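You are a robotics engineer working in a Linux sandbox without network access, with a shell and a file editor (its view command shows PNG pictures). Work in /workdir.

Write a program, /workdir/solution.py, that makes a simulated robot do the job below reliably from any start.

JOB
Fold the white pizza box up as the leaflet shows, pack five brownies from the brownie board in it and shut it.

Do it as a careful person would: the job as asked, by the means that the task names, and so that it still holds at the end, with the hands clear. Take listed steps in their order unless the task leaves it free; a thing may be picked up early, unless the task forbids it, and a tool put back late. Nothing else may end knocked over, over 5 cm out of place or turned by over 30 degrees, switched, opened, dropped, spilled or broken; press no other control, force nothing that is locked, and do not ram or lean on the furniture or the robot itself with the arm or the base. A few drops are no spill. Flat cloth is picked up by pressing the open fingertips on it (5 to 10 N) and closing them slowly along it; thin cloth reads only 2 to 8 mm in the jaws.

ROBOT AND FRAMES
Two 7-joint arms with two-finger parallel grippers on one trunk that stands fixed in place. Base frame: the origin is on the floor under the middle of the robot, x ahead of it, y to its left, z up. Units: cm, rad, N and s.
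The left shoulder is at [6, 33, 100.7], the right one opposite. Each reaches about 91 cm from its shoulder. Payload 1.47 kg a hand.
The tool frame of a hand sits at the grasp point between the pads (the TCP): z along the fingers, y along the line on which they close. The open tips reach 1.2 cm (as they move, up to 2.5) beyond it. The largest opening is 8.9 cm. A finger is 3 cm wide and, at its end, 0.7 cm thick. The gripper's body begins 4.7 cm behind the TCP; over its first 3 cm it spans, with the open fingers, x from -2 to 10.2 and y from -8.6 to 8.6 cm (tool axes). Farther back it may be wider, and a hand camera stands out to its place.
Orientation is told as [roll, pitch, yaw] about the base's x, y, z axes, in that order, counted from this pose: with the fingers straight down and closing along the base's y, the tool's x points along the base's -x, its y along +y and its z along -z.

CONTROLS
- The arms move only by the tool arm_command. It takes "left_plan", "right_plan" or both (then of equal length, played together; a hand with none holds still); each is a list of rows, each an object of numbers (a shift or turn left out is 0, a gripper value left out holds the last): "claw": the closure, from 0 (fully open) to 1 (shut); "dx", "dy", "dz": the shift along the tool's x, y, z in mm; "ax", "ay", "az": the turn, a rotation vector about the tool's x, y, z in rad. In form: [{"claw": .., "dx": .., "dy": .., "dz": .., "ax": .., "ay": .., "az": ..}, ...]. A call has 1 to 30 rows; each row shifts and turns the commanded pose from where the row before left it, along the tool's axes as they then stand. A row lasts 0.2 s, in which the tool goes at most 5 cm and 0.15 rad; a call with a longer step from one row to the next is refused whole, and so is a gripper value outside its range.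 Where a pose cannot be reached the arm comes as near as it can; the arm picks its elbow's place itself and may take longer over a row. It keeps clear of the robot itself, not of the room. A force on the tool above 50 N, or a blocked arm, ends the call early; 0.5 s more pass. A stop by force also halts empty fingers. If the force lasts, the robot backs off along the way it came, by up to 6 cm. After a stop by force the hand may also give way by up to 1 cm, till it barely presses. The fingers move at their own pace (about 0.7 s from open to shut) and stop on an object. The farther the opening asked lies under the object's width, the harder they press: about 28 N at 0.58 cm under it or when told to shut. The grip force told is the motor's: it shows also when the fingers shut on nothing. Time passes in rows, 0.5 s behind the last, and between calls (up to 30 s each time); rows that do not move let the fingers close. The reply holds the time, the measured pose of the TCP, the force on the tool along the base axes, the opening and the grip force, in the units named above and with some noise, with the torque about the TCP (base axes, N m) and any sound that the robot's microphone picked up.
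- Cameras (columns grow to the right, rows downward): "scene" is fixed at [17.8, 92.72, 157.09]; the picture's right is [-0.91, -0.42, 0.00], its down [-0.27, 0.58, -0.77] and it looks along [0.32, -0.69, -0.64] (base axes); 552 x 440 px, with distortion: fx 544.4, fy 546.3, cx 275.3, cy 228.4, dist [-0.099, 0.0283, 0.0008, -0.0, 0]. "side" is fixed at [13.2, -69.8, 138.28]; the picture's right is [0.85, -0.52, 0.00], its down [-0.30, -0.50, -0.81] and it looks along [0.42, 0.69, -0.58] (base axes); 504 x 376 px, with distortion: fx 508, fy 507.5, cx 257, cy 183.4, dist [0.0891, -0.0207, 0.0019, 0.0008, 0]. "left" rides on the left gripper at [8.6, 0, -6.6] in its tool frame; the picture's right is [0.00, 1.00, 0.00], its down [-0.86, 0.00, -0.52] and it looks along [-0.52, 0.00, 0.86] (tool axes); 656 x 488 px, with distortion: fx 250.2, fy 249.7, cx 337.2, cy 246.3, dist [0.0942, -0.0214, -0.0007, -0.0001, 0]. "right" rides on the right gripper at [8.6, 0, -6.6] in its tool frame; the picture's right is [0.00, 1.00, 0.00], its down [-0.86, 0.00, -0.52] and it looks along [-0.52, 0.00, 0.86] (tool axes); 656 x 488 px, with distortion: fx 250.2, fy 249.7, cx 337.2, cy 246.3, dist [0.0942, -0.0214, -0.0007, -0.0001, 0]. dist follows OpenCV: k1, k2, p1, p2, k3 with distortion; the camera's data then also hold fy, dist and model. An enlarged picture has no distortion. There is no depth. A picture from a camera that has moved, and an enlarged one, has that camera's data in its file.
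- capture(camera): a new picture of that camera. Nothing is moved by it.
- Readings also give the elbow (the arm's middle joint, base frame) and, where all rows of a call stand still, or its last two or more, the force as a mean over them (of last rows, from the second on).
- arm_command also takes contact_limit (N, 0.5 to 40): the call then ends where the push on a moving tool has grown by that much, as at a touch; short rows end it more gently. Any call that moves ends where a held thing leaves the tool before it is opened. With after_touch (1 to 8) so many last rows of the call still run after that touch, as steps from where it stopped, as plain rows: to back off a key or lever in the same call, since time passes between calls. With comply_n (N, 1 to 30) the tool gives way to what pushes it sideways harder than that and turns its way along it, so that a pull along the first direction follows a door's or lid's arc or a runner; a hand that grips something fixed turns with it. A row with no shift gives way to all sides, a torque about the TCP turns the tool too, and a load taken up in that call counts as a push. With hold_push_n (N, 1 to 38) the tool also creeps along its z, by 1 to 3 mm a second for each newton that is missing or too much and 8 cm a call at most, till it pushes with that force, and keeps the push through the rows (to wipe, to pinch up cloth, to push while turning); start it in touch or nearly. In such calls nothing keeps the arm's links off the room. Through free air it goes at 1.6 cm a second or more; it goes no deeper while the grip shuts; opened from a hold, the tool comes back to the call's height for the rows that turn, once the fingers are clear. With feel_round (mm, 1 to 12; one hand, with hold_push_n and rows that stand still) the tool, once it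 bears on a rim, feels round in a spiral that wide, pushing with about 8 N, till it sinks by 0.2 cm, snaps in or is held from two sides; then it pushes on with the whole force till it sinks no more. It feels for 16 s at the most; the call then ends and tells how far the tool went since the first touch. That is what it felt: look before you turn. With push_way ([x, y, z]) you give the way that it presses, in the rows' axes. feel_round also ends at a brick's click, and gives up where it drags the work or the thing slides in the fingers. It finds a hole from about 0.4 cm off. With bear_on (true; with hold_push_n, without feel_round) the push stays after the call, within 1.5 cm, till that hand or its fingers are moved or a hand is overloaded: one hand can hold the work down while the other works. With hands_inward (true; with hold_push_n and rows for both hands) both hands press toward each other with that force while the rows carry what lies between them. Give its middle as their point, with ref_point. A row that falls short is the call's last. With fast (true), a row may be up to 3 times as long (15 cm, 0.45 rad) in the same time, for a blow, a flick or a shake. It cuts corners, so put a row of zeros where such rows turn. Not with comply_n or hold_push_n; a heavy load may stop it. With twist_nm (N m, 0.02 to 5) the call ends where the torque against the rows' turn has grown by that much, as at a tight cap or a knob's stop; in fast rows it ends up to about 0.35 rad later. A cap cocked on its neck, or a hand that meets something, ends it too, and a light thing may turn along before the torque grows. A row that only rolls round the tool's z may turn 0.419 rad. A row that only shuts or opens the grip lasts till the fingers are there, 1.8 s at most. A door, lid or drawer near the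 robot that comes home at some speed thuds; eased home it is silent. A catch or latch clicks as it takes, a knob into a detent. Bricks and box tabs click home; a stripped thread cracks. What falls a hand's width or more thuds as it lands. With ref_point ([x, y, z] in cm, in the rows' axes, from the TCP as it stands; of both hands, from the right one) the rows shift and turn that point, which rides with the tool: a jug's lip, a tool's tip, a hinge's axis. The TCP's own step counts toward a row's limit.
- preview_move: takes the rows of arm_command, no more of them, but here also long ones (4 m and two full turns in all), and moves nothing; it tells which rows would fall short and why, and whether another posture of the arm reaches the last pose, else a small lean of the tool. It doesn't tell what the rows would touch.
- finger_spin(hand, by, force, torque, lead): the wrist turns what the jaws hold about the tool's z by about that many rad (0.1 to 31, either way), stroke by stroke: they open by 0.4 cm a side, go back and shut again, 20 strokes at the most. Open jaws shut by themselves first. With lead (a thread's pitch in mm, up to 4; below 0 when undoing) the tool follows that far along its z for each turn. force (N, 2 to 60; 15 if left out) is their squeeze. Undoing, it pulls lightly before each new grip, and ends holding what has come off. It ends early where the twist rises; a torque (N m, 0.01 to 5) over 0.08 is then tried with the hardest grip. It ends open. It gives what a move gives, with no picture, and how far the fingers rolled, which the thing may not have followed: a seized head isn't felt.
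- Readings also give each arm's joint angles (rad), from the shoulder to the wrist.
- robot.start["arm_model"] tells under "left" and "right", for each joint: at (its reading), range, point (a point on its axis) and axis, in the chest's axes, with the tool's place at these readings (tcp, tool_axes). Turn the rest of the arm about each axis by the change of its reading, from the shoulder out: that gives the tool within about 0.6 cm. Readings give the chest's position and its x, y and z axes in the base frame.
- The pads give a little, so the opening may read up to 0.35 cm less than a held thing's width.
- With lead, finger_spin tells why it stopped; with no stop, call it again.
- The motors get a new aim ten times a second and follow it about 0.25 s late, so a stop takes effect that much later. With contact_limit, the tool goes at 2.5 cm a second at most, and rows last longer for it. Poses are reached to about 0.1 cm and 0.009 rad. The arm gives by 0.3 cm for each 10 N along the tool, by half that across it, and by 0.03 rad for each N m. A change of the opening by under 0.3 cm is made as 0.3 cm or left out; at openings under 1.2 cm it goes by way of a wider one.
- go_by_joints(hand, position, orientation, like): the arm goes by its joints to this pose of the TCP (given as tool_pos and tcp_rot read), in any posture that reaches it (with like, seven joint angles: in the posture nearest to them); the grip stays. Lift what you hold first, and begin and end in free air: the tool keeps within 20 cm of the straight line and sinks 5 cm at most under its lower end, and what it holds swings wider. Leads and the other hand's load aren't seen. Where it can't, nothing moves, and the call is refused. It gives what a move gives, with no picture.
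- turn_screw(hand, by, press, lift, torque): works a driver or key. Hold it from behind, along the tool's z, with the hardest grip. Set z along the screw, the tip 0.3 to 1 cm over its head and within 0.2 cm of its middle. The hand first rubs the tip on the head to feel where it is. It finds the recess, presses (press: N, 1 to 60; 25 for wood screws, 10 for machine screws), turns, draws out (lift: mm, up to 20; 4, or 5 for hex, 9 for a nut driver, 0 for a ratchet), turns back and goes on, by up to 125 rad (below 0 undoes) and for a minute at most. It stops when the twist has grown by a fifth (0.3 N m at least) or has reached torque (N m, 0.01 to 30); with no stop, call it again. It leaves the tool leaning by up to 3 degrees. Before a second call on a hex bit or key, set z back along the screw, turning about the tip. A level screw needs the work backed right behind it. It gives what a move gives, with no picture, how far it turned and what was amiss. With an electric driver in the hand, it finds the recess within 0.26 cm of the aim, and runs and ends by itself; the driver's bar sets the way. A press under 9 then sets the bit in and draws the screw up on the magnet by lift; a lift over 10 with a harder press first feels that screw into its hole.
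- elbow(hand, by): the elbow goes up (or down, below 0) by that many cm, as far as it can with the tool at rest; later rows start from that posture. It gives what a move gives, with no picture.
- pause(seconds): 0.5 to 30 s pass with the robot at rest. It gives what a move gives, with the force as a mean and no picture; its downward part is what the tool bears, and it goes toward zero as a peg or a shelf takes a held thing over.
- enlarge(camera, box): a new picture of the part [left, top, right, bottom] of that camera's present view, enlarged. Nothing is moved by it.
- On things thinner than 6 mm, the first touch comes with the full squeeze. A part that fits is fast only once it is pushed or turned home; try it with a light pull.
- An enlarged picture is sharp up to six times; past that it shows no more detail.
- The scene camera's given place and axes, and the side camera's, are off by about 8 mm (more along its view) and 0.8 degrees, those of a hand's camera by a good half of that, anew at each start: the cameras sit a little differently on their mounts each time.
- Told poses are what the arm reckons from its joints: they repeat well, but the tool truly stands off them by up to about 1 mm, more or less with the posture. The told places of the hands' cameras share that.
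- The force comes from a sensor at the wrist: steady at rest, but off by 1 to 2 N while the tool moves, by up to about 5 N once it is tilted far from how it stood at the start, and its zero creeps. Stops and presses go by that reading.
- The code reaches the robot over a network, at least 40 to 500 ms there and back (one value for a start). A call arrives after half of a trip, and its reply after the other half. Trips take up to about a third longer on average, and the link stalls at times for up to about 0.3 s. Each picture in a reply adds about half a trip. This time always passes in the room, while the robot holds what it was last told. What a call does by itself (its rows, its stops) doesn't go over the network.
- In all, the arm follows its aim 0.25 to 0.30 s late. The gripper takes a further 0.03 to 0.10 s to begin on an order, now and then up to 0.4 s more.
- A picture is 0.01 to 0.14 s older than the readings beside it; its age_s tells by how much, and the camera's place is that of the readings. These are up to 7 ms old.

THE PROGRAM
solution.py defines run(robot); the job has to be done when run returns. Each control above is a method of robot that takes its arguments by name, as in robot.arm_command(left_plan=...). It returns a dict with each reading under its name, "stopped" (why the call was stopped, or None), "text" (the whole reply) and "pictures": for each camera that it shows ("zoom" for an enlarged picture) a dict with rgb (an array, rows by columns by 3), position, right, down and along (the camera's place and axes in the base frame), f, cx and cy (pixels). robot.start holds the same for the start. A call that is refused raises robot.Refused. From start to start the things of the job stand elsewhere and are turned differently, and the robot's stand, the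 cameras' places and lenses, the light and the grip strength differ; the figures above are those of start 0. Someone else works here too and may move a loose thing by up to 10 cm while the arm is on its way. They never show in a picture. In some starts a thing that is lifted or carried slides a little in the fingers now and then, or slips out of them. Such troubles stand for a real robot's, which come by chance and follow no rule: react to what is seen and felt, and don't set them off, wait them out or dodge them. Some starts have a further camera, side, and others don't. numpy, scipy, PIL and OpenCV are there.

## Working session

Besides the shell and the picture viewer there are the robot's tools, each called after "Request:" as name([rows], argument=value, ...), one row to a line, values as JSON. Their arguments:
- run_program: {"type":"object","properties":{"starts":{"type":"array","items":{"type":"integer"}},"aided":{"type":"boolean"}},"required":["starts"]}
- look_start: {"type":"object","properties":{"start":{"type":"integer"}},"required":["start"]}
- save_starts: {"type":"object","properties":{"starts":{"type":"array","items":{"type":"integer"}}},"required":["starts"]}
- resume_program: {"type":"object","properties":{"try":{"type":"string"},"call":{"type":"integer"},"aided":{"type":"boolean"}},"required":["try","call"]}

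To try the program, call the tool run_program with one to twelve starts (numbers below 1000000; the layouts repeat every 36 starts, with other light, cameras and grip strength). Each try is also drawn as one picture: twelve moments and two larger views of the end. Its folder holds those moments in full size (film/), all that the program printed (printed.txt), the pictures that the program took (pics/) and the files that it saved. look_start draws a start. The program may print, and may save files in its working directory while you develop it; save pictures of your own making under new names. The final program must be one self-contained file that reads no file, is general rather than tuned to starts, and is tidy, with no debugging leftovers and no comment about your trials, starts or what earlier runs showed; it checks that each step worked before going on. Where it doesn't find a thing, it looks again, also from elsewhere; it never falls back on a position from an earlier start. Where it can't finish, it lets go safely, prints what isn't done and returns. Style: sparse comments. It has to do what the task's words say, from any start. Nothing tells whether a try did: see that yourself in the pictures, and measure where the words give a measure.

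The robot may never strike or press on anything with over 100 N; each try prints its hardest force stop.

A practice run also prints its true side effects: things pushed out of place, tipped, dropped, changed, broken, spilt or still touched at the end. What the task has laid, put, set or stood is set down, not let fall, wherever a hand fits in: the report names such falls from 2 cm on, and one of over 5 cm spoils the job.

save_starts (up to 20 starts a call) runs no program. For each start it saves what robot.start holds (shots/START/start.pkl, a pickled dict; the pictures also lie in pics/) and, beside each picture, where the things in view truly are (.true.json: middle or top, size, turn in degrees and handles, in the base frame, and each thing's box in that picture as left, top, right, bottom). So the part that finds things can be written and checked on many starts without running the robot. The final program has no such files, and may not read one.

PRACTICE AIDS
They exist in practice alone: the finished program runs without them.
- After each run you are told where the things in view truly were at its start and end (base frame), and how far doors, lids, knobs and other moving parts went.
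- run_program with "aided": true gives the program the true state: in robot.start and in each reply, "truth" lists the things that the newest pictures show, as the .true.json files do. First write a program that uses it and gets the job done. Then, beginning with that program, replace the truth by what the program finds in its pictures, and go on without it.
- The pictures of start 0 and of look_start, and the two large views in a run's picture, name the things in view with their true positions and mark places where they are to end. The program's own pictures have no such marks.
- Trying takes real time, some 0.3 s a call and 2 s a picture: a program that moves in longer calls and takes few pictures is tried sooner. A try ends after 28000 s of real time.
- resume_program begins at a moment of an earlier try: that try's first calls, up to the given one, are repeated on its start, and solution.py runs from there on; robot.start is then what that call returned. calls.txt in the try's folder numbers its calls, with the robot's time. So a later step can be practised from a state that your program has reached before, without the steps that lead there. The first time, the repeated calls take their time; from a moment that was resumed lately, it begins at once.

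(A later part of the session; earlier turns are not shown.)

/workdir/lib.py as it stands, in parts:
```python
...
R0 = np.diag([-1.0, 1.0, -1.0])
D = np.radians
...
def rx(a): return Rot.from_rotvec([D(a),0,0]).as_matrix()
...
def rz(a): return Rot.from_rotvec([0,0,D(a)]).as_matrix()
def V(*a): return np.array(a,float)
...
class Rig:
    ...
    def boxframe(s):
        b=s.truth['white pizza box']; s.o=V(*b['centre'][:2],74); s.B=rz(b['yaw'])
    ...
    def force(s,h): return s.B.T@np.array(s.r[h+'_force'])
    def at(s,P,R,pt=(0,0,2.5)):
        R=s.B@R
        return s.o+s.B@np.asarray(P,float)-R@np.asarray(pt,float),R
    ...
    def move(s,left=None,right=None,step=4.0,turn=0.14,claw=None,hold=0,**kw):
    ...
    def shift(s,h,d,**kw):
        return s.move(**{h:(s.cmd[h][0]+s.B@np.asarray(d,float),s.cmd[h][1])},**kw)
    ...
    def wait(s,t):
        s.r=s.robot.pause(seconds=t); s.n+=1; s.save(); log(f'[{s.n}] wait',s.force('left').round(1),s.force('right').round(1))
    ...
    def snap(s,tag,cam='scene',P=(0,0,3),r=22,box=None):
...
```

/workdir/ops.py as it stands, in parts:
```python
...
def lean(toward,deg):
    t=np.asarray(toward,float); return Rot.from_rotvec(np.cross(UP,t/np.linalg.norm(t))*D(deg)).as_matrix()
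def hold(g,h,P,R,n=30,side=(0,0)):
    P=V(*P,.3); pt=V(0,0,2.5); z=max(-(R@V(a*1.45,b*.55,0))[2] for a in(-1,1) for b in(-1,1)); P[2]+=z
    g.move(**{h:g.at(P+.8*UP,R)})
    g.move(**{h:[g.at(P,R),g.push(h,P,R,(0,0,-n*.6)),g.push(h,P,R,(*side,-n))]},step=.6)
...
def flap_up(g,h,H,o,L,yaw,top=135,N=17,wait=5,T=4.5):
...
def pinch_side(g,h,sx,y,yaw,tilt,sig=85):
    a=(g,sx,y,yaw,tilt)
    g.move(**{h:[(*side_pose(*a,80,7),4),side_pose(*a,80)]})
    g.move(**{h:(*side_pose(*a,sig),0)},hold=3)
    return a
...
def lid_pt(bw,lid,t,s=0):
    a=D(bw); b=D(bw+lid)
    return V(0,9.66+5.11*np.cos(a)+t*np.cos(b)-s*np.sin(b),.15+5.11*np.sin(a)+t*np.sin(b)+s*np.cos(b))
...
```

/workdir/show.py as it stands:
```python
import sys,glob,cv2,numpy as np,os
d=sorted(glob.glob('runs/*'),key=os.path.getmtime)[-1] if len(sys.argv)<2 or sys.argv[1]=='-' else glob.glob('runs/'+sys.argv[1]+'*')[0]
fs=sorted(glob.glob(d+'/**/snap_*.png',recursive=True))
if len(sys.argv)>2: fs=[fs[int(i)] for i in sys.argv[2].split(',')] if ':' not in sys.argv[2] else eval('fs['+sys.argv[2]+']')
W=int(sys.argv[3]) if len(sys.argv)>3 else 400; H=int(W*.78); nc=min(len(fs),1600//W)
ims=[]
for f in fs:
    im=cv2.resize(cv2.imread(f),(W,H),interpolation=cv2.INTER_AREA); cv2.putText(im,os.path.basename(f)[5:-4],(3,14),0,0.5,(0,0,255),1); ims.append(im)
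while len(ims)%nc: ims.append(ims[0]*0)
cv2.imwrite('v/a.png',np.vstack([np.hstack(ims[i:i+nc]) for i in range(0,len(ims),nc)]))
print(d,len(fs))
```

View /workdir/v/a.png

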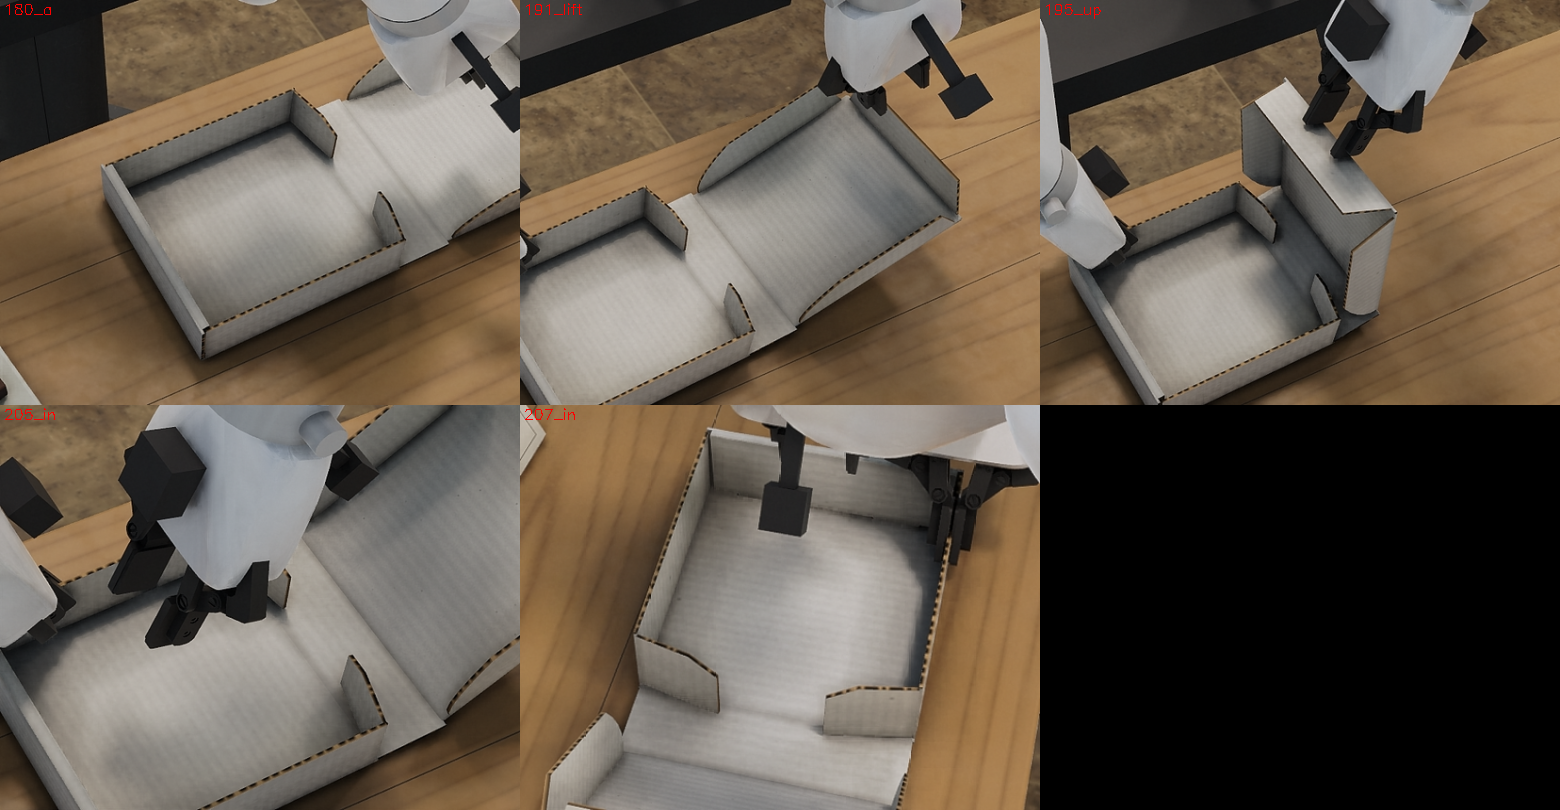

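```bash
cd /workdir && tail -3 runs/041_start24/calls.txt | cut -c1-200; tail -4 runs/041_start24/log.txt | cut -c1-250; cat > e.py <<'EOF'
def run(robot):
    np.set_printoptions(suppress=True,linewidth=200)
    g=Rig(robot); g.boxframe()
    g.move(right=(*g.cmd['right'],3),hold=3); g.shift('right',(0,0,9)); g.snap('a',P=(0,20,3)); g.boxframe()
    RH=lean((0,-1,0),30)@rz(180)@R0
    g.move(left=g.at((0,38,13),rz(270)@R0),right=(*g.at((0,23,11),RH),0))
    hold(g,'right',(0,23),RH,29,(0,5))
    flap_up(g,'left',(0,33.1),(0,1),4.3,270,top=166,wait=5)
    g.snap('flap',P=(0,24,3),r=18); g.boxframe()
    g.move(left=[g.at((-14,36,13),rz(200)@R0),g.at((-14,26,12),R0)],right=[g.at((0,23,3),RH),g.at((3,24,3),RH)])
    hold(g,'right',(3,24),RH,29,(-6,0))
    flap_up(g,'left',(-8.73,25.5),(-1,0),4.42,0,top=156)
    g.snap('w1',P=(0,24,3),r=18); g.boxframe()
    g.move(left=[g.at((-13,35,14),R0),g.at((12,35,14),R0),g.at((16,27,12),R0)],right=[g.at((3,24,3),RH),g.at((-3,23,3),RH)])
    hold(g,'right',(-3,23),RH,29,(6,0))
    flap_up(g,'left',(8.73,26),(1,0),4.42,0,top=156,wait=5)
    g.move(right=g.at((0,20,12),RH),left=g.at((10,36,14),R0))
    g.snap('w2',P=(0,24,3),r=18); g.boxframe()
EOF
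./B 041 135
```

```text
133 220.6 s arm_command
134 226.2 s pause
135 228.2 s arm_command
[132] t=219.1 l: tip [4.95 8.71 2.96] F [-0.4  0.2  0.2] w 0.0  fw=90 iw=99 lbe=102 ls=90 rbe=124 rfe=90 rs=91 wt=82
[133] t=220.6 l: tip [6.03 6.82 2.95] F [-0.7 -0.1  0.2] w 0.0  fw=90 iw=99 lbe=102 ls=90 rbe=154 rfe=90 rs=91 wt=82
[134] wait [-0.7  0.2  0.2] [ 0.4 -0.1 -0.1]
[135] t=228.2 l: tip [ 5.78 11.93  9.03] F [ 0.  -0.2  0.2] w 0.0  fw=90 iw=99 lbe=102 ls=90 rbe=90 rfe=90 rs=91 wt=82
Tue Dec 29 03:15:21 2026
```

Request:
resume_program(try="041_start24", call=135, aided=true)

```text
start 24: the program ran to its end; ended at 306 s after 37 calls; force stops 0; side effects: none; picture: runs/042_start24/film.png
truly, at the start (base frame, cm): white pizza box middle [52.1, 10.0, 74.1], turned 0.0 degrees; brownie middle [64.8, -31.1, 75.9], turned 97.0 degrees; white pizza box inside top [52.1, 10.1, 74.3], turned 0.0 degrees; brownie middle [63.6, -23.8, 75.9], turned 105.0 degrees; brownie middle [56.5, -32.5, 75.9], turned 96.0 degrees; brownie middle [47.5, -30.3, 75.9], turned 100.0 degrees; brownie middle [55.2, -25.2, 75.9], turned 102.0 degrees; white pizza box left side middle [40.4, 9.9, 74.1], turned to 0.0 degrees (shut 90.0, open 0.0); white pizza box left back ear middle [40.4, 22.1, 74.1], turned to 0.0 degrees (shut 90.0, open 0.0); white pizza box left front ear middle [40.5, -2.3, 74.1], turned to -0.0 degrees (shut 90.0, open 0.0); white pizza box back wall middle [52.1, 22.2, 74.1], turned to -0.0 degrees (shut 90.0, open 0.0); white pizza box front wall middle [52.2, -2.3, 74.1], turned to -0.0 degrees (shut 90.0, open 0.0); white pizza box wall top middle [52.2, -5.1, 74.1], turned to -0.0 degrees (shut 90.0, open 0.0); white pizza box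 right side middle [63.8, 10.0, 74.1], turned to 0.0 degrees (shut 90.0, open 0.0); white pizza box inner wall middle [52.2, -8.0, 74.1], turned to 0.0 degrees (shut 90.0, open 0.0); white pizza box right back ear middle [63.8, 22.2, 74.1], turned to 0.0 degrees (shut 90.0, open 0.0)
truly, at the end (base frame, cm): white pizza box middle [51.1, 2.1, 74.2], turned 1.0 degrees; brownie middle [64.8, -31.1, 75.9], turned 97.0 degrees; white pizza box inside top [51.1, 2.3, 74.3], turned 1.0 degrees; brownie middle [63.6, -23.8, 75.9], turned 105.0 degrees; brownie middle [56.5, -32.5, 75.9], turned 96.0 degrees; brownie middle [47.5, -30.3, 75.9], turned 100.0 degrees; brownie middle [55.2, -25.2, 75.9], turned 102.0 degrees; white pizza box lid middle [50.6, 26.0, 74.1], turned to 0.0 degrees (shut 90.0, open 0.0); white pizza box right lid wing middle [59.1, 26.5, 76.2], turned to 94.1 degrees (shut 90.0, open 0.0); white pizza box back wall middle [50.8, 14.3, 74.2], turned to -0.0 degrees (shut 90.0, open 0.0); white pizza box right back ear middle [57.1, 11.5, 76.7], turned to 89.9 degrees (shut 90.0, open 0.0); white pizza box left back ear middle [44.5, 10.7, 76.7], turned to 102.3 degrees (shut 90.0, open 0.0); white pizza box lid flap middle [50.4, 34.9, 76.2], turned to 98.4 degrees (shut 90.0, open 0.0); white pizza box left lid wing middle [39.9, 26.2, 74.6], turned to 12.7 degrees (shut 90.0, open 0.0); white pizza box right side middle [60.2, 2.3, 76.7], turned to 90.6 degrees (shut 90.0, open 0.0); white pizza box left side middle [41.9, 1.9, 76.7], turned to 90.1 degrees (shut 90.0, open 0.0)
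truly, parts that move: white pizza box left side turns from 90 (shut) to 0 (open) degrees: 0 at the start, 0 to 90.6 on the way, 90.1 at the end; white pizza box left back ear turns from 90 (shut) to 0 (open) degrees: 0 at the start, 0 to 172 on the way, 102.3 at the end; white pizza box left front ear turns from 90 (shut) to 0 (open) degrees: -0 at the start, -0 to -0 on the way, -0 at the end; white pizza box back wall turns from 90 (shut) to 0 (open) degrees: -0 at the start, -0.1 to 0.1 on the way, -0 at the end; white pizza box front wall turns from 90 (shut) to 0 (open) degrees: -0 at the start, -0 to 89.6 on the way, 89.5 at the end; white pizza box wall top turns from 90 (shut) to 0 (open) degrees: -0 at the start, -0 to 81.8 on the way, 80.2 at the end; white pizza box right side turns from 90 (shut) to 0 (open) degrees: 0 at the start, 0 to 90.7 on the way, 90.6 at the end; white pizza box inner wall turns from 90 (shut) to 0 (open) degrees: 0 at the start, 0 to 98.9 on the way, 98.9 at the end
```

```bash
cd /workdir && ./L | cut -c1-220; python3 show.py - : 520
```

```text
[136] t=229.9 r: tip [-1.19 -9.34  1.17] F [-0.2  0.1 -0.1] w 3.04  fw=90 iw=99 lbe=102 ls=90 rbe=90 rfe=90 rs=91 wt=80
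[137] t=231.1 r: tip [-1.2  -9.37 10.18] F [-0.1  0.1 -0.1] w 3.04  fw=90 iw=99 lbe=102 ls=90 rbe=90 rfe=90 rs=91 wt=80
[139] SNAP a fw=90 iw=99 lbe=102 ls=90 rbe=90 rfe=90 rs=91 wt=80 [([51.5, 2.9, 74.2], 0.0, 0)]
[140] t=233.7 l: tip [-0.17 38.28 12.92] F [0.  0.2 0.2] w 0.0 r: tip [-0.06 23.03 10.85] F [ 0.  -1.  -0.2] w 0.0  lbe=102 ls=90 rbe=90 rs=91
[141] t=235.1 r: tip [-0.05 22.97  1.2 ] F [-0.3 -0.9 -0.2] w 0.0  lbe=102 ls=90 rbe=90 rs=91
[142] t=237.2 r: tip [-0.   22.98  0.31] F [ 0.  -5.8 24.7] w 0.0  lbe=102 ls=90 rbe=90 rs=91
[143] t=238.8 l: tip [-0.21 39.84  0.62] F [-0.1  0.   0.4] w 0.0 (r F [ 1. -6. 25.])  lbe=102 rbe=90
[144] t=240.9 l: tip [-0.18 38.86 -0.05] F [ 0.4 14.1  1.4] w 0.0 (r F [ 1. -6. 25.])  lbe=102 rbe=90
  edge [-0.18 37.41 -0.05] [ 0.5 14.1  1. ]
[145] t=241.8 l: tip [-0.18 38.86 -0.05] F [ 0.1 14.1  1.3] w 0.0 (r F [ 1. -6. 25.])  lbe=102 rbe=90
  edge [-0.18 37.41 -0.05] [ 0.2 14.1  0.9]
[146] t=242.6 l: tip [-0.18 38.86 -0.05] F [-1.  13.9  3.8] w 0.0 (r F [ 1. -6. 25.])  lbe=102 rbe=90
  edge [-0.18 37.41 -0.05] [-0.9 13.9  3.4]
[147] t=243.5 l: tip [-0.18 38.86 -0.05] F [-0.5 14.1  3.6] w 0.0 (r F [ 1. -6. 25.])  lbe=102 rbe=90
[148] t=246.3 l: tip [-0.26 31.54  0.99] F [1.  2.  2.5] w 0.0 (r F [ 1. -6. 25.])  lbe=102 lf=166 ls=90 rbe=90 rs=91
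[149] wait [1.2 1.3 2.6] [ 0.9 -5.9 24.8]
[150] t=253.8 l: tip [-0.16 37.64  8.85] F [-0.1 -0.1  0. ] w 0.0 (r F [ 1. -6. 25.])  lbe=102 lf=98 ls=90 rbe=90 rs=91
[151] SNAP flap lbe=102 lf=98 ls=90 rbe=90 rs=91 [([51.5, 2.9, 74.2], 0.0, 0)]
[153] t=262.3 l: tip [-14.18  26.25  11.98] F [-0.3  0.1  0.1] w 0.0 r: tip [ 3.06 23.93  2.82] F [ 0.  -1.  -0.3] w 0.0  lbe=102 lf=98 ls=90 rbe=90 rs=91
[154] t=263.3 r: tip [ 3.09 23.98  1.17] F [-0.3 -1.2 -0.3] w 0.0  lbe=102 lf=98 ls=90 rbe=90 rs=91
[155] t=265.8 r: tip [ 3.08 24.01  0.29] F [ 5.5 -2.1 26.2] w 0.0  lbe=102 lf=98 ls=90 rbe=90 rs=91
[156] t=267.4 l: tip [-15.64  25.72   0.68] F [-0.3  0.   0.2] w 0.0 (r F [ 5. -2. 26.])  lbe=102 lf=98 ls=90 rbe=90 rs=91
[157] t=269.5 l: tip [-14.85  25.72  -0.05] F [-16.7  -0.7   2.3] w 0.0 (r F [ 6. -2. 26.])  lbe=102 lf=98 ls=90 rbe=90 rs=91
  edge [-13.4   25.71  -0.05] [-16.4  -0.7   2.1]
[158] t=272.4 l: tip [-7.42 25.78  1.56] F [ 0.1 -0.2  0.5] w 0.0 (r F [ 5. -2. 26.])  lbe=102 lf=98 llw=13 ls=90 rbe=90 rs=91
[159] wait [0.2 0.  0.3] [ 5.2 -2.  26.2]
[160] t=280.6 l: tip [-13.48  25.75   8.95] F [-0.2 -0.1  0.2] w 0.0 (r F [ 5. -2. 26.])  lbe=102 lf=98 llw=13 ls=90 rbe=90 rs=91
[161] SNAP w1 lbe=102 lf=98 llw=13 ls=90 rbe=90 rs=91 [([51.3, 2.8, 74.2], 0.0, 0)]
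[162] t=285.1 l: tip [15.83 27.3  11.92] F [ 0.  -0.3  0.1] w 0.0 r: tip [-2.98 22.91  2.81] F [-0.4 -1.2 -0.3] w 0.0  lbe=102 lf=98 llw=13 ls=90 rbe=90 rs=91
[163] t=286.8 r: tip [-2.97 22.98  1.03] F [-0.4 -1.2 -0.2] w 0.0  lbe=102 lf=98 llw=13 ls=90 rbe=90 rs=91
[164] t=288.9 r: tip [-2.92 23.03  0.28] F [-6.4 -2.3 27.5] w 0.0  lbe=102 lf=98 llw=13 ls=90 rbe=90 rs=91
[165] t=290.5 l: tip [15.12 26.28  0.61] F [ 0.  -0.2  0. ] w 0.0 (r F [-6. -2. 27.])  lbe=102 lf=98 llw=13 ls=90 rbe=90 rs=91
[166] t=292.6 l: tip [13.86 26.21 -0.09] F [4.  0.8 7.8] w 0.0 (r F [-6. -2. 27.])  lbe=102 lf=98 llw=13 ls=90 rbe=90 rs=91
  edge [12.41 26.21 -0.08] [4.  1.  7.8]
[167] t=293.6 l: tip [13.62 26.31 -0.05] F [18.6 -0.3  0.5] w 0.0 (r F [-8. -3. 29.])  lbe=102 lf=98 llw=13 ls=90 rbe=90 rs=91
  edge [12.18 26.3  -0.06] [18.6 -0.1  0.5]
[168] t=296.5 l: tip [ 5.72 26.22  1.5 ] F [ 1.9 -0.9  3.4] w 0.0 (r F [-8. -3. 28.])  lbe=102 lf=98 llw=13 ls=90 rbe=90 rlw=159 rs=91
[169] wait [ 1.6 -0.7  3.2] [-8.7 -2.9 28.3]
[170] t=304.1 l: tip [11.9  26.28  8.89] F [-0.2  0.  -0.1] w 0.0 (r F [-9. -3. 28.])  lbe=102 lf=98 llw=13 ls=90 rbe=90 rlw=94 rs=91
[171] t=305.6 l: tip [ 9.8  36.21 13.9 ] F [-0.2 -0.1  0.1] w 0.0 r: tip [ 0.07 19.99 11.71] F [-0.4 -0.8 -0.5] w 0.0  lbe=102 lf=98 llw=13 ls=90 rbe=90 rlw=94 rs=91
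[172] SNAP w2 lbe=102 lf=98 llw=13 ls=90 rbe=90 rlw=94 rs=91 [([51.1, 2.1, 74.2], 1.0, 0)]
runs/042_start24 4
```

```bash
cd /workdir && cat > e.py <<'EOF'
def run(robot):
    np.set_printoptions(suppress=True,linewidth=200)
    g=Rig(robot); g.boxframe()
    RH=lean((0,-1,0),30)@rz(180)@R0
    g.move(left=[g.at((-14,36,13),R0),g.at((-14,26,12),R0)],right=[g.at((0,23,6),RH),g.at((3,24,3),RH)])
    hold(g,'right',(3,24),RH,29,(-6,0))
    flap_up(g,'left',(-8.73,25.5),(-1,0),4.42,0,top=152)
    g.move(right=g.at((0,20,12),RH),left=g.at((-12,34,14),R0))
    g.snap('w1',P=(0,24,3),r=18); g.boxframe()
    g.move(right=[g.at((-3,5,14),rz(150)@R0),g.at((-9,-5,13),rz(90)@R0)],left=g.at((0,34,14),rz(180)@R0))
    a=pinch_side(g,'right',-1,-4,90,-28,90)
    h='left'
    def C(a,lf,up=0):
        d=a+lf; R=rx(d-90)@rz(180)@R0
        return g.at(lid_pt(a,0,18.33)+V(0,np.cos(D(d)),np.sin(D(d)))*(2.2+up),R)
    g.move(**{h:[(*C(0,95,7),3.5),C(0,95)]})
    g.move(**{h:(*C(0,95),0)},hold=3)
    for a in(5,12,20,30,40,50): g.move(**{h:C(a,95-a/5)},step=3)
    g.snap('lift',P=(0,18,6),r=24)
EOF
./B 042 172
```

```text
Tue Dec 29 03:19:51 2026
```

Request:
resume_program(try="042_start24", call=172, aided=true)

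```text
start 24: the program ran to its end; ended at 353 s after 25 calls; force stops 0; side effects: sale box flap is still touched; sale box left side is still touched; picture: runs/043_start24/film.png
truly, at the start (base frame, cm): white pizza box middle [52.1, 10.0, 74.1], turned 0.0 degrees; brownie middle [64.8, -31.1, 75.9], turned 97.0 degrees; white pizza box inside top [52.1, 10.1, 74.3], turned 0.0 degrees; brownie middle [63.6, -23.8, 75.9], turned 105.0 degrees; brownie middle [56.5, -32.5, 75.9], turned 96.0 degrees; brownie middle [47.5, -30.3, 75.9], turned 100.0 degrees; brownie middle [55.2, -25.2, 75.9], turned 102.0 degrees; white pizza box left side middle [40.4, 9.9, 74.1], turned to 0.0 degrees (shut 90.0, open 0.0); white pizza box left back ear middle [40.4, 22.1, 74.1], turned to 0.0 degrees (shut 90.0, open 0.0); white pizza box left front ear middle [40.5, -2.3, 74.1], turned to -0.0 degrees (shut 90.0, open 0.0); white pizza box back wall middle [52.1, 22.2, 74.1], turned to -0.0 degrees (shut 90.0, open 0.0); white pizza box front wall middle [52.2, -2.3, 74.1], turned to -0.0 degrees (shut 90.0, open 0.0); white pizza box wall top middle [52.2, -5.1, 74.1], turned to -0.0 degrees (shut 90.0, open 0.0); white pizza box right side middle [63.8, 10.0, 74.1], turned to 0.0 degrees (shut 90.0, open 0.0); white pizza box inner wall middle [52.2, -8.0, 74.1], turned to 0.0 degrees (shut 90.0, open 0.0); white pizza box right back ear middle [63.8, 22.2, 74.1], turned to 0.0 degrees (shut 90.0, open 0.0)
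truly, at the end (base frame, cm): white pizza box middle [50.4, 1.2, 74.4], turned 2.0 degrees; brownie middle [64.8, -31.1, 75.9], turned 97.0 degrees; white pizza box inside top [50.4, 1.4, 74.5], turned 2.0 degrees; brownie middle [63.6, -23.8, 75.9], turned 105.0 degrees; brownie middle [56.5, -32.5, 75.9], turned 96.0 degrees; brownie middle [47.5, -30.3, 75.9], turned 100.0 degrees; brownie middle [55.2, -25.2, 75.9], turned 102.0 degrees; white pizza box lid flap middle [49.5, 24.8, 93.6], turned to 83.8 degrees (shut 90.0, open 0.0); white pizza box left side middle [41.2, 0.8, 76.9], turned to 89.7 degrees (shut 90.0, open 0.0); white pizza box left front ear middle [44.5, -8.4, 76.7], turned to 89.6 degrees (shut 90.0, open 0.0); white pizza box wall top middle [50.7, -8.2, 79.3], turned to 80.1 degrees (shut 90.0, open 0.0); white pizza box inner wall middle [50.7, -7.8, 76.9], turned to 99.0 degrees (shut 90.0, open 0.0); white pizza box front wall middle [50.7, -8.5, 76.7], turned to 89.5 degrees (shut 90.0, open 0.0); white pizza box lid middle [49.7, 20.6, 85.0], turned to 12.0 degrees (shut 90.0, open 0.0); white pizza box left lid wing middle [41.0, 18.9, 86.5], turned to 89.4 degrees (shut 90.0, open 0.0); white pizza box right lid wing middle [58.3, 19.5, 86.5], turned to 94.0 degrees (shut 90.0, open 0.0)
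truly, parts that move: white pizza box left side turns from 90 (shut) to 0 (open) degrees: 0 at the start, 0 to 90.2 on the way, 89.7 at the end; white pizza box left back ear turns from 90 (shut) to 0 (open) degrees: 0 at the start, 0 to 102.4 on the way, 102.2 at the end; white pizza box left front ear turns from 90 (shut) to 0 (open) degrees: -0 at the start, -0 to 89.6 on the way, 89.6 at the end; white pizza box back wall turns from 90 (shut) to 0 (open) degrees: -0 at the start, -0 to 0.1 on the way, -0 at the end; white pizza box front wall turns from 90 (shut) to 0 (open) degrees: -0 at the start, -0 to 89.6 on the way, 89.5 at the end; white pizza box wall top turns from 90 (shut) to 0 (open) degrees: -0 at the start, -0 to 81.7 on the way, 80.1 at the end; white pizza box right side turns from 90 (shut) to 0 (open) degrees: 0 at the start, 0 to 90.6 on the way, 90.6 at the end; white pizza box inner wall turns from 90 (shut) to 0 (open) degrees: 0 at the start, 0 to 99 on the way, 99 at the end
```

```bash
cd /workdir && ./L | cut -c1-220; python3 show.py - : 520
```

```text
[173] t=309.2 l: tip [-14.24  26.26  11.92] F [0.  0.  0.2] w 0.0 r: tip [ 2.97 24.11  2.81] F [-0.3 -1.1 -0.6] w 0.0  lbe=102 lf=98 llw=13 ls=90 rbe=90 rlw=94 rs=91
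[174] t=310.2 r: tip [ 2.98 23.99  1.17] F [-0.3 -1.1 -0.9] w 0.0  lbe=102 lf=98 llw=13 ls=90 rbe=90 rlw=94 rs=91
[175] t=312.5 r: tip [ 3.06 24.03  0.3 ] F [ 3.1 -4.5 26.3] w 0.0  lbe=102 lf=98 llw=13 ls=90 rbe=90 rlw=94 rs=91
[176] t=314.1 l: tip [-15.6   25.82   0.66] F [ 0.1 -0.2  0.4] w 0.0 (r F [ 3. -4. 26.])  lbe=102 lf=98 llw=13 ls=90 rbe=90 rlw=94 rs=91
[177] t=316.2 l: tip [-14.45  25.71   0.03] F [-13.   -0.6   2.6] w 0.0 (r F [ 4. -4. 26.])  lbe=102 lf=98 llw=12 ls=90 rbe=90 rlw=94 rs=91
  edge [-13.    25.71   0.04] [-13.1  -0.4   2.2]
[178] t=317.1 l: tip [-14.46  25.71  -0.02] F [-15.4   0.6   2.5] w 0.0 (r F [ 4. -4. 26.])  lbe=102 lf=98 llw=12 ls=90 rbe=90 rlw=94 rs=91
  edge [-13.01  25.71  -0.01] [-15.5   0.8   2.1]
[179] t=319.9 l: tip [-7.22 25.75  1.81] F [-3.1 -1.3  2.8] w 0.0 (r F [ 3. -4. 26.])  lbe=102 lf=98 llw=153 ls=90 rbe=90 rlw=94 rs=91
[180] wait [-2.6 -1.2  2.5] [ 3.3 -4.  26.1]
[181] t=327.5 l: tip [-13.17  25.78   8.95] F [ 0.1 -0.  -0.1] w 0.0 (r F [ 3. -5. 26.])  lbe=102 lf=98 llw=90 ls=90 rbe=90 rlw=94 rs=91
[182] t=329.8 l: tip [-12.09  34.24  14.  ] F [0.  0.1 0.1] w 0.0 r: tip [ 0.07 19.97 11.7 ] F [-0.6 -0.8 -0.2] w 0.0  lbe=102 lf=98 llw=89 ls=90 rbe=90 rlw=94 rs=91
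[184] SNAP w1 lbe=102 lf=98 llw=89 ls=90 rbe=90 rlw=94 rs=91 [([50.3, 1.3, 74.2], 2.0, 0)]
[186] t=338.6 l: tip [-0.14 34.27 13.97] F [-0.2  0.   0.1] w 0.0 r: tip [-8.96 -4.98 12.91] F [ 0.   0.1 -0.1] w 0.0  fw=90 iw=99 lbe=102 lf=98 lfe=90 ls=90 rlw=94 wt=80
[187] t=340.5 r: tip [-9.6  -3.99  2.77] F [-0.7 -1.  -0.1] w 4.0  fw=90 iw=99 lbe=102 lf=98 lfe=90 ls=90 rlw=94 wt=80
[188] t=342.2 r: tip [-9.13 -3.98  2.85] F [-0.3 -1.  -0.2] w 0.32  fw=90 iw=99 lbe=102 lf=98 lfe=90 ls=90 rs=91 wt=80
[189] t=343.6 l: tip [-0.15 33.17  2.33] F [-0.4  0.1  0.2] w 3.49  fw=90 iw=99 lf=98 lfe=90 llw=89 ls=90 rlw=94 wt=80
[190] t=345.5 l: tip [-0.18 32.98  2.33] F [-0.9 -2.7  0.3] w 0.32  fw=90 iw=99 lf=94 lfe=90 llw=89 ls=90 rlw=94 wt=80
[191] t=346.3 l: tip [-0.22 32.79  4.32] F [-0.8 -3.6 -0.2] w 0.29  fw=90 iw=99 lf=93 lfe=90 lid=2 llw=89 ls=90 rlw=94 wt=80
[192] t=347.2 l: tip [-0.15 32.17  7.17] F [-1.7 -3.3 -0.5] w 0.29  fw=90 iw=99 lf=91 lfe=90 lid=5 llw=89 ls=90 rlw=94 wt=80
[193] t=348.3 l: tip [-0.18 31.12 10.24] F [-1.6 -2.9 -0.9] w 0.29  fw=90 iw=99 lf=90 lfe=90 lid=8 llw=89 ls=90 rlw=94 wt=80
[194] t=349.4 l: tip [-0.15 29.13 13.85] F [-1.2 -1.1 -0.7] w 0.29 (r F [-0.  1.  4.])  fw=90 iw=99 lf=87 lfe=90 lid=11 llw=89 ls=90 rlw=94 wt=80
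[195] t=351.3 l: tip [-0.16 26.6  16.94] F [-1.6 -0.5 -0.2] w 0.29 (r F [-0. -0.  4.])  fw=90 iw=99 lf=86 lfe=90 lid=12 llw=89 ls=90 rlw=94 wt=80
[196] t=352.4 l: tip [-0.21 23.48 19.6 ] F [-1.4  0.7  0.9] w 0.29 (r F [-0.  0.  4.])  fw=90 iw=99 lf=84 lfe=90 lid=12 llw=89 ls=90 rlw=94 wt=80
[197] SNAP lift fw=90 iw=99 lf=84 lfe=90 lid=12 llw=89 ls=90 rlw=94 wt=80 [([50.4, 1.2, 74.4], 2.0, 1)]
runs/043_start24 2
```

View /workdir/v/a.png

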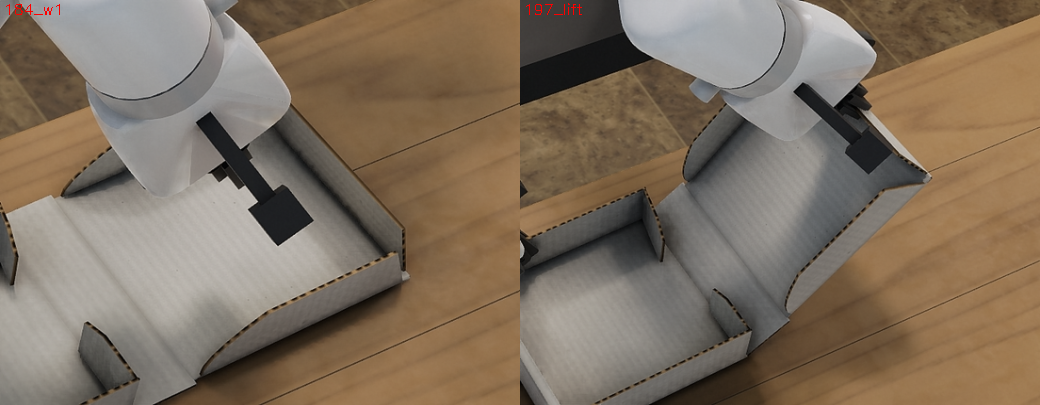

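```bash
cd /workdir && cat > e.py <<'EOF'
def run(robot):
    np.set_printoptions(suppress=True,linewidth=200)
    g=Rig(robot); h='left'
    def C(a,lf,up=0):
        d=a+lf; R=rx(d-90)@rz(180)@R0
        return g.at(lid_pt(a,0,18.33)+V(0,np.cos(D(d)),np.sin(D(d)))*(2.2+up),R)
    g.move(**{h:C(62,86)},step=3); g.wait(2)
    g.move(**{h:[C(a,92) for a in(50,40,32)]},step=3)
    g.move(**{h:(*C(32,95),3.5)},hold=3); g.move(**{h:C(30,95,6)})
    g.snap('lift',P=(0,18,6),r=24)
    R=lean(EY,20)@rz(270)@R0; pt=V(1.45*np.sign(-R[1,0]),0,2.5)
    g.move(left=[(*g.at((0,36,20),rz(200)@R0),0),g.at((0,37,15),R,pt),g.at((0,33,6),R,pt)])
    def C(b,l,t): return g.at(lid_pt(b,l,t,-.15),R,pt)
    g.move(left=[g.at(lid_pt(b,0,18.33,-.15)-R@V(0,0,-2.5),R,pt) for b in(25,35,45,55,65)],step=3)
    g.move(left=[C(75,0,15),C(89,0,14),C(90,15,14),C(90,25,14)],step=3); g.snap('up',P=(0,10,10),r=24)
    g.move(right=(*g.cmd['right'],3),hold=3); g.shift('right',(0,-3,6))
    RR=lean(-EY,25)@rz(90)@R0; pr=V(1.45*np.sign(RR[1,0]),0,2.5)
    g.move(right=[(*g.at((-3,-12,10),RR,pr),0),g.at((0,-11,6),RR,pr),g.at((0,-10.6,3.5),RR,pr)])
    for l in(32,36,40,44,48,52,56,60,65,70,74,78,82,86,90):
        if g.move(left=C(90,l,14),step=3,hold=1) or np.linalg.norm(g.force('left'))>15: break
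        if l in(48,74): g.snap('in',P=(0,0,6),r=16)
    g.snap('in',P=(0,0,4),r=16); g.snap('in',cam='side',P=(0,0,4),r=16)
EOF
./B 043 196
```

```text
Tue Dec 29 03:24:24 2026
```

Request:
resume_program(try="043_start24", call=196, aided=true)

```text
start 24: the program ran to its end; ended at 395 s after 34 calls; force stops 0; side effects: none; picture: runs/044_start24/film.png
truly, at the start (base frame, cm): white pizza box middle [52.1, 10.0, 74.1], turned 0.0 degrees; brownie middle [64.8, -31.1, 75.9], turned 97.0 degrees; white pizza box inside top [52.1, 10.1, 74.3], turned 0.0 degrees; brownie middle [63.6, -23.8, 75.9], turned 105.0 degrees; brownie middle [56.5, -32.5, 75.9], turned 96.0 degrees; brownie middle [47.5, -30.3, 75.9], turned 100.0 degrees; brownie middle [55.2, -25.2, 75.9], turned 102.0 degrees; white pizza box left side middle [40.4, 9.9, 74.1], turned to 0.0 degrees (shut 90.0, open 0.0); white pizza box left back ear middle [40.4, 22.1, 74.1], turned to 0.0 degrees (shut 90.0, open 0.0); white pizza box left front ear middle [40.5, -2.3, 74.1], turned to -0.0 degrees (shut 90.0, open 0.0); white pizza box back wall middle [52.1, 22.2, 74.1], turned to -0.0 degrees (shut 90.0, open 0.0); white pizza box front wall middle [52.2, -2.3, 74.1], turned to -0.0 degrees (shut 90.0, open 0.0); white pizza box wall top middle [52.2, -5.1, 74.1], turned to -0.0 degrees (shut 90.0, open 0.0); white pizza box right side middle [63.8, 10.0, 74.1], turned to 0.0 degrees (shut 90.0, open 0.0); white pizza box inner wall middle [52.2, -8.0, 74.1], turned to 0.0 degrees (shut 90.0, open 0.0); white pizza box right back ear middle [63.8, 22.2, 74.1], turned to 0.0 degrees (shut 90.0, open 0.0)
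truly, at the end (base frame, cm): white pizza box middle [50.3, 1.2, 74.1], turned 2.0 degrees; brownie middle [64.8, -31.1, 75.9], turned 97.0 degrees; white pizza box inside top [50.3, 1.4, 74.3], turned 2.0 degrees; brownie middle [63.6, -23.8, 75.9], turned 105.0 degrees; brownie middle [56.5, -32.5, 75.9], turned 96.0 degrees; brownie middle [47.5, -30.3, 75.9], turned 100.0 degrees; brownie middle [55.2, -25.2, 75.9], turned 102.0 degrees; white pizza box wall top middle [50.7, -8.2, 79.3], turned to 80.1 degrees (shut 90.0, open 0.0); white pizza box front wall middle [50.7, -8.5, 76.7], turned to 89.5 degrees (shut 90.0, open 0.0); white pizza box inner wall middle [50.6, -7.8, 76.9], turned to 99.0 degrees (shut 90.0, open 0.0); white pizza box left front ear middle [44.4, -8.4, 76.7], turned to 89.6 degrees (shut 90.0, open 0.0); white pizza box right front ear middle [56.8, -7.9, 76.7], turned to 89.6 degrees (shut 90.0, open 0.0); white pizza box left side middle [41.2, 0.9, 76.7], turned to 89.8 degrees (shut 90.0, open 0.0); white pizza box right side middle [59.5, 1.5, 76.7], turned to 90.6 degrees (shut 90.0, open 0.0); white pizza box left back ear middle [43.7, 9.7, 76.7], turned to 102.2 degrees (shut 90.0, open 0.0); white pizza box right back ear middle [56.3, 10.7, 76.7], turned to 89.7 degrees (shut 90.0, open 0.0)
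truly, parts that move: white pizza box left side turns from 90 (shut) to 0 (open) degrees: 0 at the start, 0 to 90.1 on the way, 89.8 at the end; white pizza box left back ear turns from 90 (shut) to 0 (open) degrees: 0 at the start, 0 to 102.3 on the way, 102.2 at the end; white pizza box left front ear turns from 90 (shut) to 0 (open) degrees: -0 at the start, -0 to 89.6 on the way, 89.6 at the end; white pizza box back wall turns from 90 (shut) to 0 (open) degrees: -0 at the start, -0 to 16.6 on the way, 16.6 at the end; white pizza box front wall turns from 90 (shut) to 0 (open) degrees: -0 at the start, -0 to 89.5 on the way, 89.5 at the end; white pizza box wall top turns from 90 (shut) to 0 (open) degrees: -0 at the start, -0 to 80.1 on the way, 80.1 at the end; white pizza box right side turns from 90 (shut) to 0 (open) degrees: 0 at the start, 0 to 90.6 on the way, 90.6 at the end; white pizza box inner wall turns from 90 (shut) to 0 (open) degrees: 0 at the start, 0 to 99 on the way, 99 at the end
```

```bash
cd /workdir && ./L | cut -c1-220; python3 show.py - : 520
```

```text
[197] t=353.4 l: tip [-0.2  19.19 21.95] F [-1.8  1.4  1.9] w 0.32 (r F [0. 0. 4.])  fw=90 iw=99 lbe=102 lf=85 lid=12 llw=89 ls=90 rlw=94 wt=80
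[198] wait [-1.9  1.3  1.3] [-0.3 -0.6  4.2]
[199] t=357.9 l: tip [-0.17 28.53 14.29] F [-1.5 -1.5 -0.3] w 0.29  fw=90 iw=99 lbe=102 lf=92 lid=2 llw=89 ls=90 rlw=94 wt=80
[200] t=359.4 l: tip [-0.18 28.52 14.26] F [-1.6  0.1  1.3] w 3.49  fw=90 iw=99 lbe=102 lf=92 lid=-2 llw=89 ls=90 rlw=94 wt=80
[201] t=360.4 l: tip [-0.16 25.52 18.5 ] F [-1.5  0.3  1.4] w 3.49 (r F [-0. -0.  4.])  fw=90 iw=99 lbe=102 lf=92 lid=-2 llw=89 ls=90 rlw=94 wt=80
[203] SNAP lift fw=90 iw=99 lbe=102 lf=92 lid=-2 llw=89 ls=90 rlw=94 wt=80 [([50.3, 1.2, 74.2], 2.0, 1)]
[204] t=366.1 l: tip [-0.2  34.64  5.42] F [ 0.9 -0.  -0.6] w 0.0  fw=90 iw=99 lbe=102 lf=92 lid=-2 llw=89 ls=90 rlw=94 wt=80
[205] t=369.5 l: tip [-0.13 20.46 18.42] F [ 0.9 -0.1 -0.7] w 0.0  fw=90 iw=99 lbe=102 lf=99 lid=-1 llw=89 ls=90 rlw=94 wt=80
[206] t=371.7 l: tip [-0.19  5.48 17.39] F [ 0.9  0.1 -0.5] w 0.0  bw=17 fw=90 iw=99 lbe=102 lid=-1 ls=90 rbe=90 rs=91 wt=80
[207] SNAP up bw=17 fw=90 iw=99 lbe=102 lid=-1 ls=90 rbe=90 rs=91 wt=80 [([50.3, 1.2, 74.2], 2.0, 0)]
[208] t=373.8 r: tip [-9.13 -3.99  2.83] F [-0.4 -0.9 -0.2] w 3.01  bw=17 fw=90 iw=99 lbe=102 lid=-1 ls=90 rbe=90 rs=91 wt=80
[209] t=374.8 r: tip [-9.22 -6.96  8.82] F [-0.3 -1.  -0.2] w 3.01  bw=17 fw=90 iw=99 lbe=102 lid=-1 ls=90 rbe=90 rs=91 wt=80
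[210] t=376.7 r: tip [  0.03 -11.86   2.81] F [-0.4 -0.9 -0.2] w 0.0  bw=17 fw=90 iw=99 lbe=102 ls=90 rbe=90 rs=91 wt=80
[211] t=377.8 l: tip [-0.21  3.98 16.66] F [ 1.1  0.2 -0.7] w 0.0  bw=17 fw=90 iw=99 lbe=102 ls=90 rbe=90 rs=91 wt=80
[212] t=378.8 l: tip [-0.17  3.18 16.12] F [ 0.9 -0.  -0.5] w 0.0  bw=17 fw=90 iw=99 lbe=102 ls=90 rbe=90 rs=91 wt=80
[213] t=379.9 l: tip [-0.17  2.4  15.54] F [ 1.1 -0.2 -0.7] w 0.0  bw=17 fw=90 iw=99 lbe=102 ls=90 rbe=90 rs=91 wt=80
[214] t=380.9 l: tip [-0.22  1.62 14.89] F [ 1.3 -0.1 -0.6] w 0.0  bw=17 fw=90 iw=99 lbe=102 ls=90 rbe=90 rs=91 wt=80
[215] t=382.0 l: tip [-0.2  0.9 14.2] F [ 1.  -0.  -0.5] w 0.0  bw=17 fw=90 iw=99 lbe=102 ls=90 rbe=90 rs=91 wt=80
[216] SNAP in bw=17 fw=90 iw=99 lbe=102 ls=90 rbe=90 rs=91 wt=80 [([50.3, 1.2, 74.1], 2.0, 0)]
[217] t=383.2 l: tip [-0.24  0.37 13.42] F [ 0.9  0.1 -0.6] w 0.0  bw=17 fw=90 iw=99 lbe=102 ls=90 rbe=90 rs=91 wt=80
[218] t=384.4 l: tip [-0.18 -0.26 12.73] F [ 1.1  0.1 -0.7] w 0.0  bw=17 fw=90 iw=99 lbe=102 ls=90 rbe=90 rs=91 wt=80
[219] t=385.5 l: tip [-0.16 -0.72 11.86] F [ 1.1 -0.2 -0.7] w 0.0  bw=17 fw=90 iw=99 lbe=102 ls=90 rbe=90 rs=91 wt=80
[220] t=387.4 l: tip [-0.18 -1.46 10.9 ] F [ 1.  -0.1 -0.7] w 0.0  bw=17 fw=90 iw=99 lbe=102 ls=90 rbe=90 rs=91 wt=80
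[221] t=388.5 l: tip [-0.22 -1.87  9.69] F [ 1.   0.1 -0.5] w 0.0  bw=17 fw=90 iw=99 lbe=102 ls=90 rbe=90 rs=91 wt=80
[222] t=389.5 l: tip [-0.22 -2.21  8.79] F [ 0.8 -0.  -0.7] w 0.0  bw=17 fw=90 iw=99 lbe=102 ls=90 rbe=90 rs=91 wt=80
[223] SNAP in bw=17 fw=90 iw=99 lbe=102 ls=90 rbe=90 rs=91 wt=80 [([50.3, 1.2, 74.1], 2.0, 0)]
[224] t=390.8 l: tip [-0.19 -2.44  7.9 ] F [ 0.9 -0.1 -0.5] w 0.0  bw=17 fw=90 iw=99 lbe=102 ls=90 rbe=90 rs=91 wt=80
[225] t=391.8 l: tip [-0.18 -2.66  6.9 ] F [ 1.   0.2 -0.8] w 0.0  bw=17 fw=90 iw=99 lbe=102 ls=90 rbe=90 rs=91 wt=80
[226] t=392.9 l: tip [-0.2  -2.75  5.89] F [ 1.1 -0.2 -0.6] w 0.0  bw=17 fw=90 iw=99 lbe=102 ls=90 rbe=90 rs=91 wt=80
[227] t=394.0 l: tip [-0.19 -2.76  4.98] F [ 1.  -0.1 -0.7] w 0.0  bw=17 fw=90 iw=99 lbe=102 ls=90 rbe=90 rs=91 wt=80
[228] SNAP in bw=17 fw=90 iw=99 lbe=102 ls=90 rbe=90 rfe=90 rs=91 wt=80 [([50.3, 1.2, 74.1], 2.0, 0)]
[230] SNAP in fw=90 iw=99 lbe=102 lfe=90 ls=90 rbe=90 rfe=90 rs=91 wt=80 [([50.3, 1.2, 74.1], 2.0, 0)]
runs/044_start24 6
```

View /workdir/v/a.png

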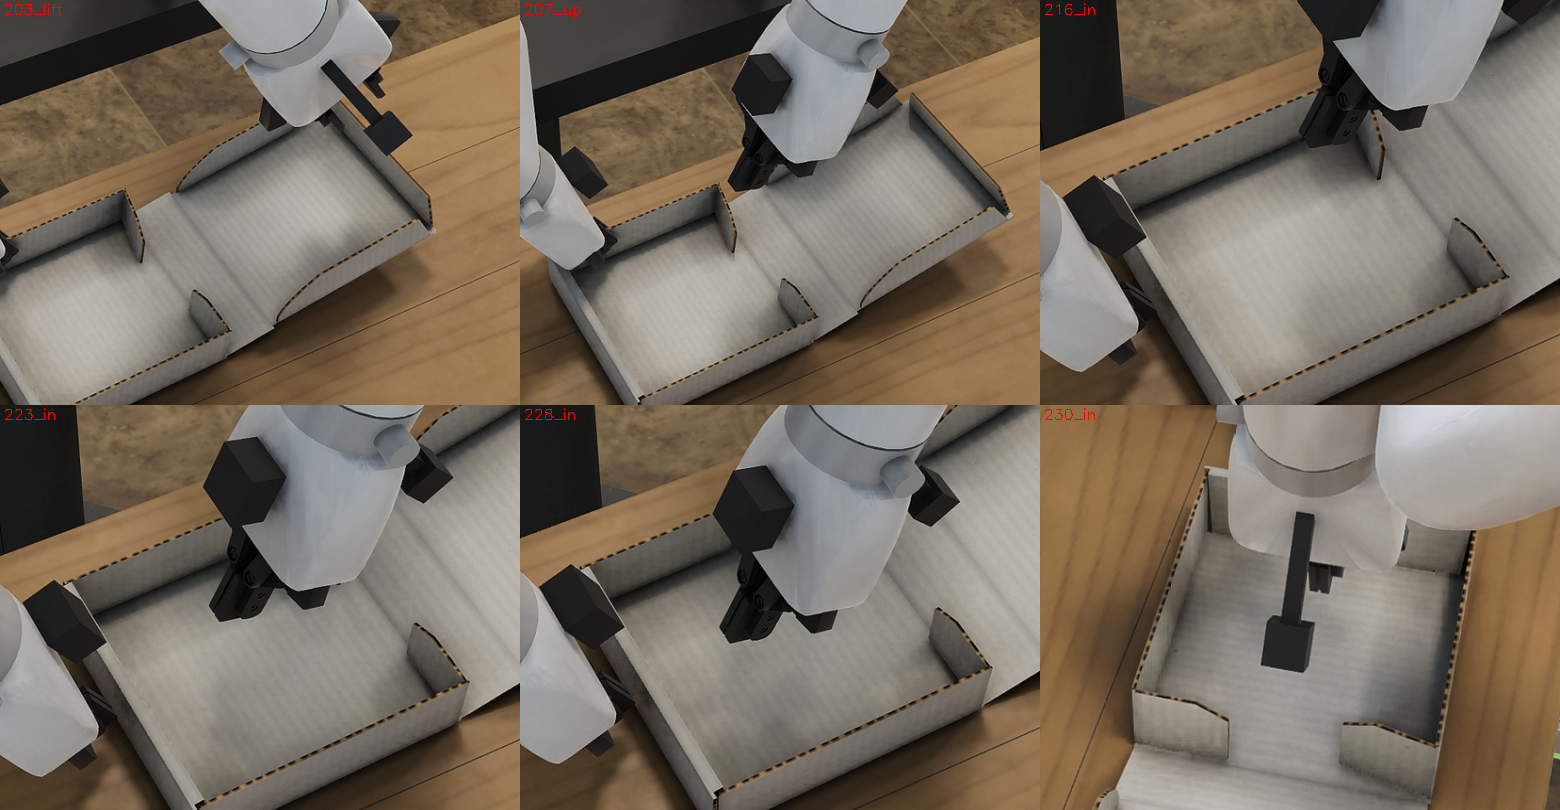

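```bash
cd /workdir && cat > e.py <<'EOF'
def run(robot):
    np.set_printoptions(suppress=True,linewidth=200)
    g=Rig(robot); h='left'
    R=lean(EY,20)@rz(270)@R0; pt=V(1.45*np.sign(-R[1,0]),0,2.5)
    def C(b,l,t): return g.at(lid_pt(b,l,t,-.15),R,pt)
    g.move(left=[g.at((0,33,3),R,pt)]+[g.at(lid_pt(b,0,18.33,-.15)+R@V(0,0,3),R,pt) for b in(15,25,35,45,55,65)],step=3)
    g.move(left=[C(75,0,15),C(89,0,14),C(90,15,14),C(90,25,14)],step=3); g.snap('up',P=(0,10,10),r=24)
    g.move(right=(*g.cmd['right'],3),hold=3); g.shift('right',(0,-3,6))
    RR=lean(-EY,25)@rz(90)@R0; pr=V(1.45*np.sign(RR[1,0]),0,2.5)
    g.move(right=[(*g.at((-3,-12,10),RR,pr),0),g.at((0,-11,6),RR,pr),g.at((0,-10.6,3.5),RR,pr)])
    for l in(32,36,40,44,48,52,56,60,65,70,74,78,82,86,90):
        if g.move(left=C(90,l,14),step=3,hold=1) or np.linalg.norm(g.force('left'))>15: break
        if l in(48,74): g.snap('in',P=(0,0,6),r=16)
    g.snap('in',P=(0,0,4),r=16); g.snap('in',cam='side',P=(0,0,4),r=16)
EOF
./B 044 204
```

```text
Tue Dec 29 03:27:45 2026
```

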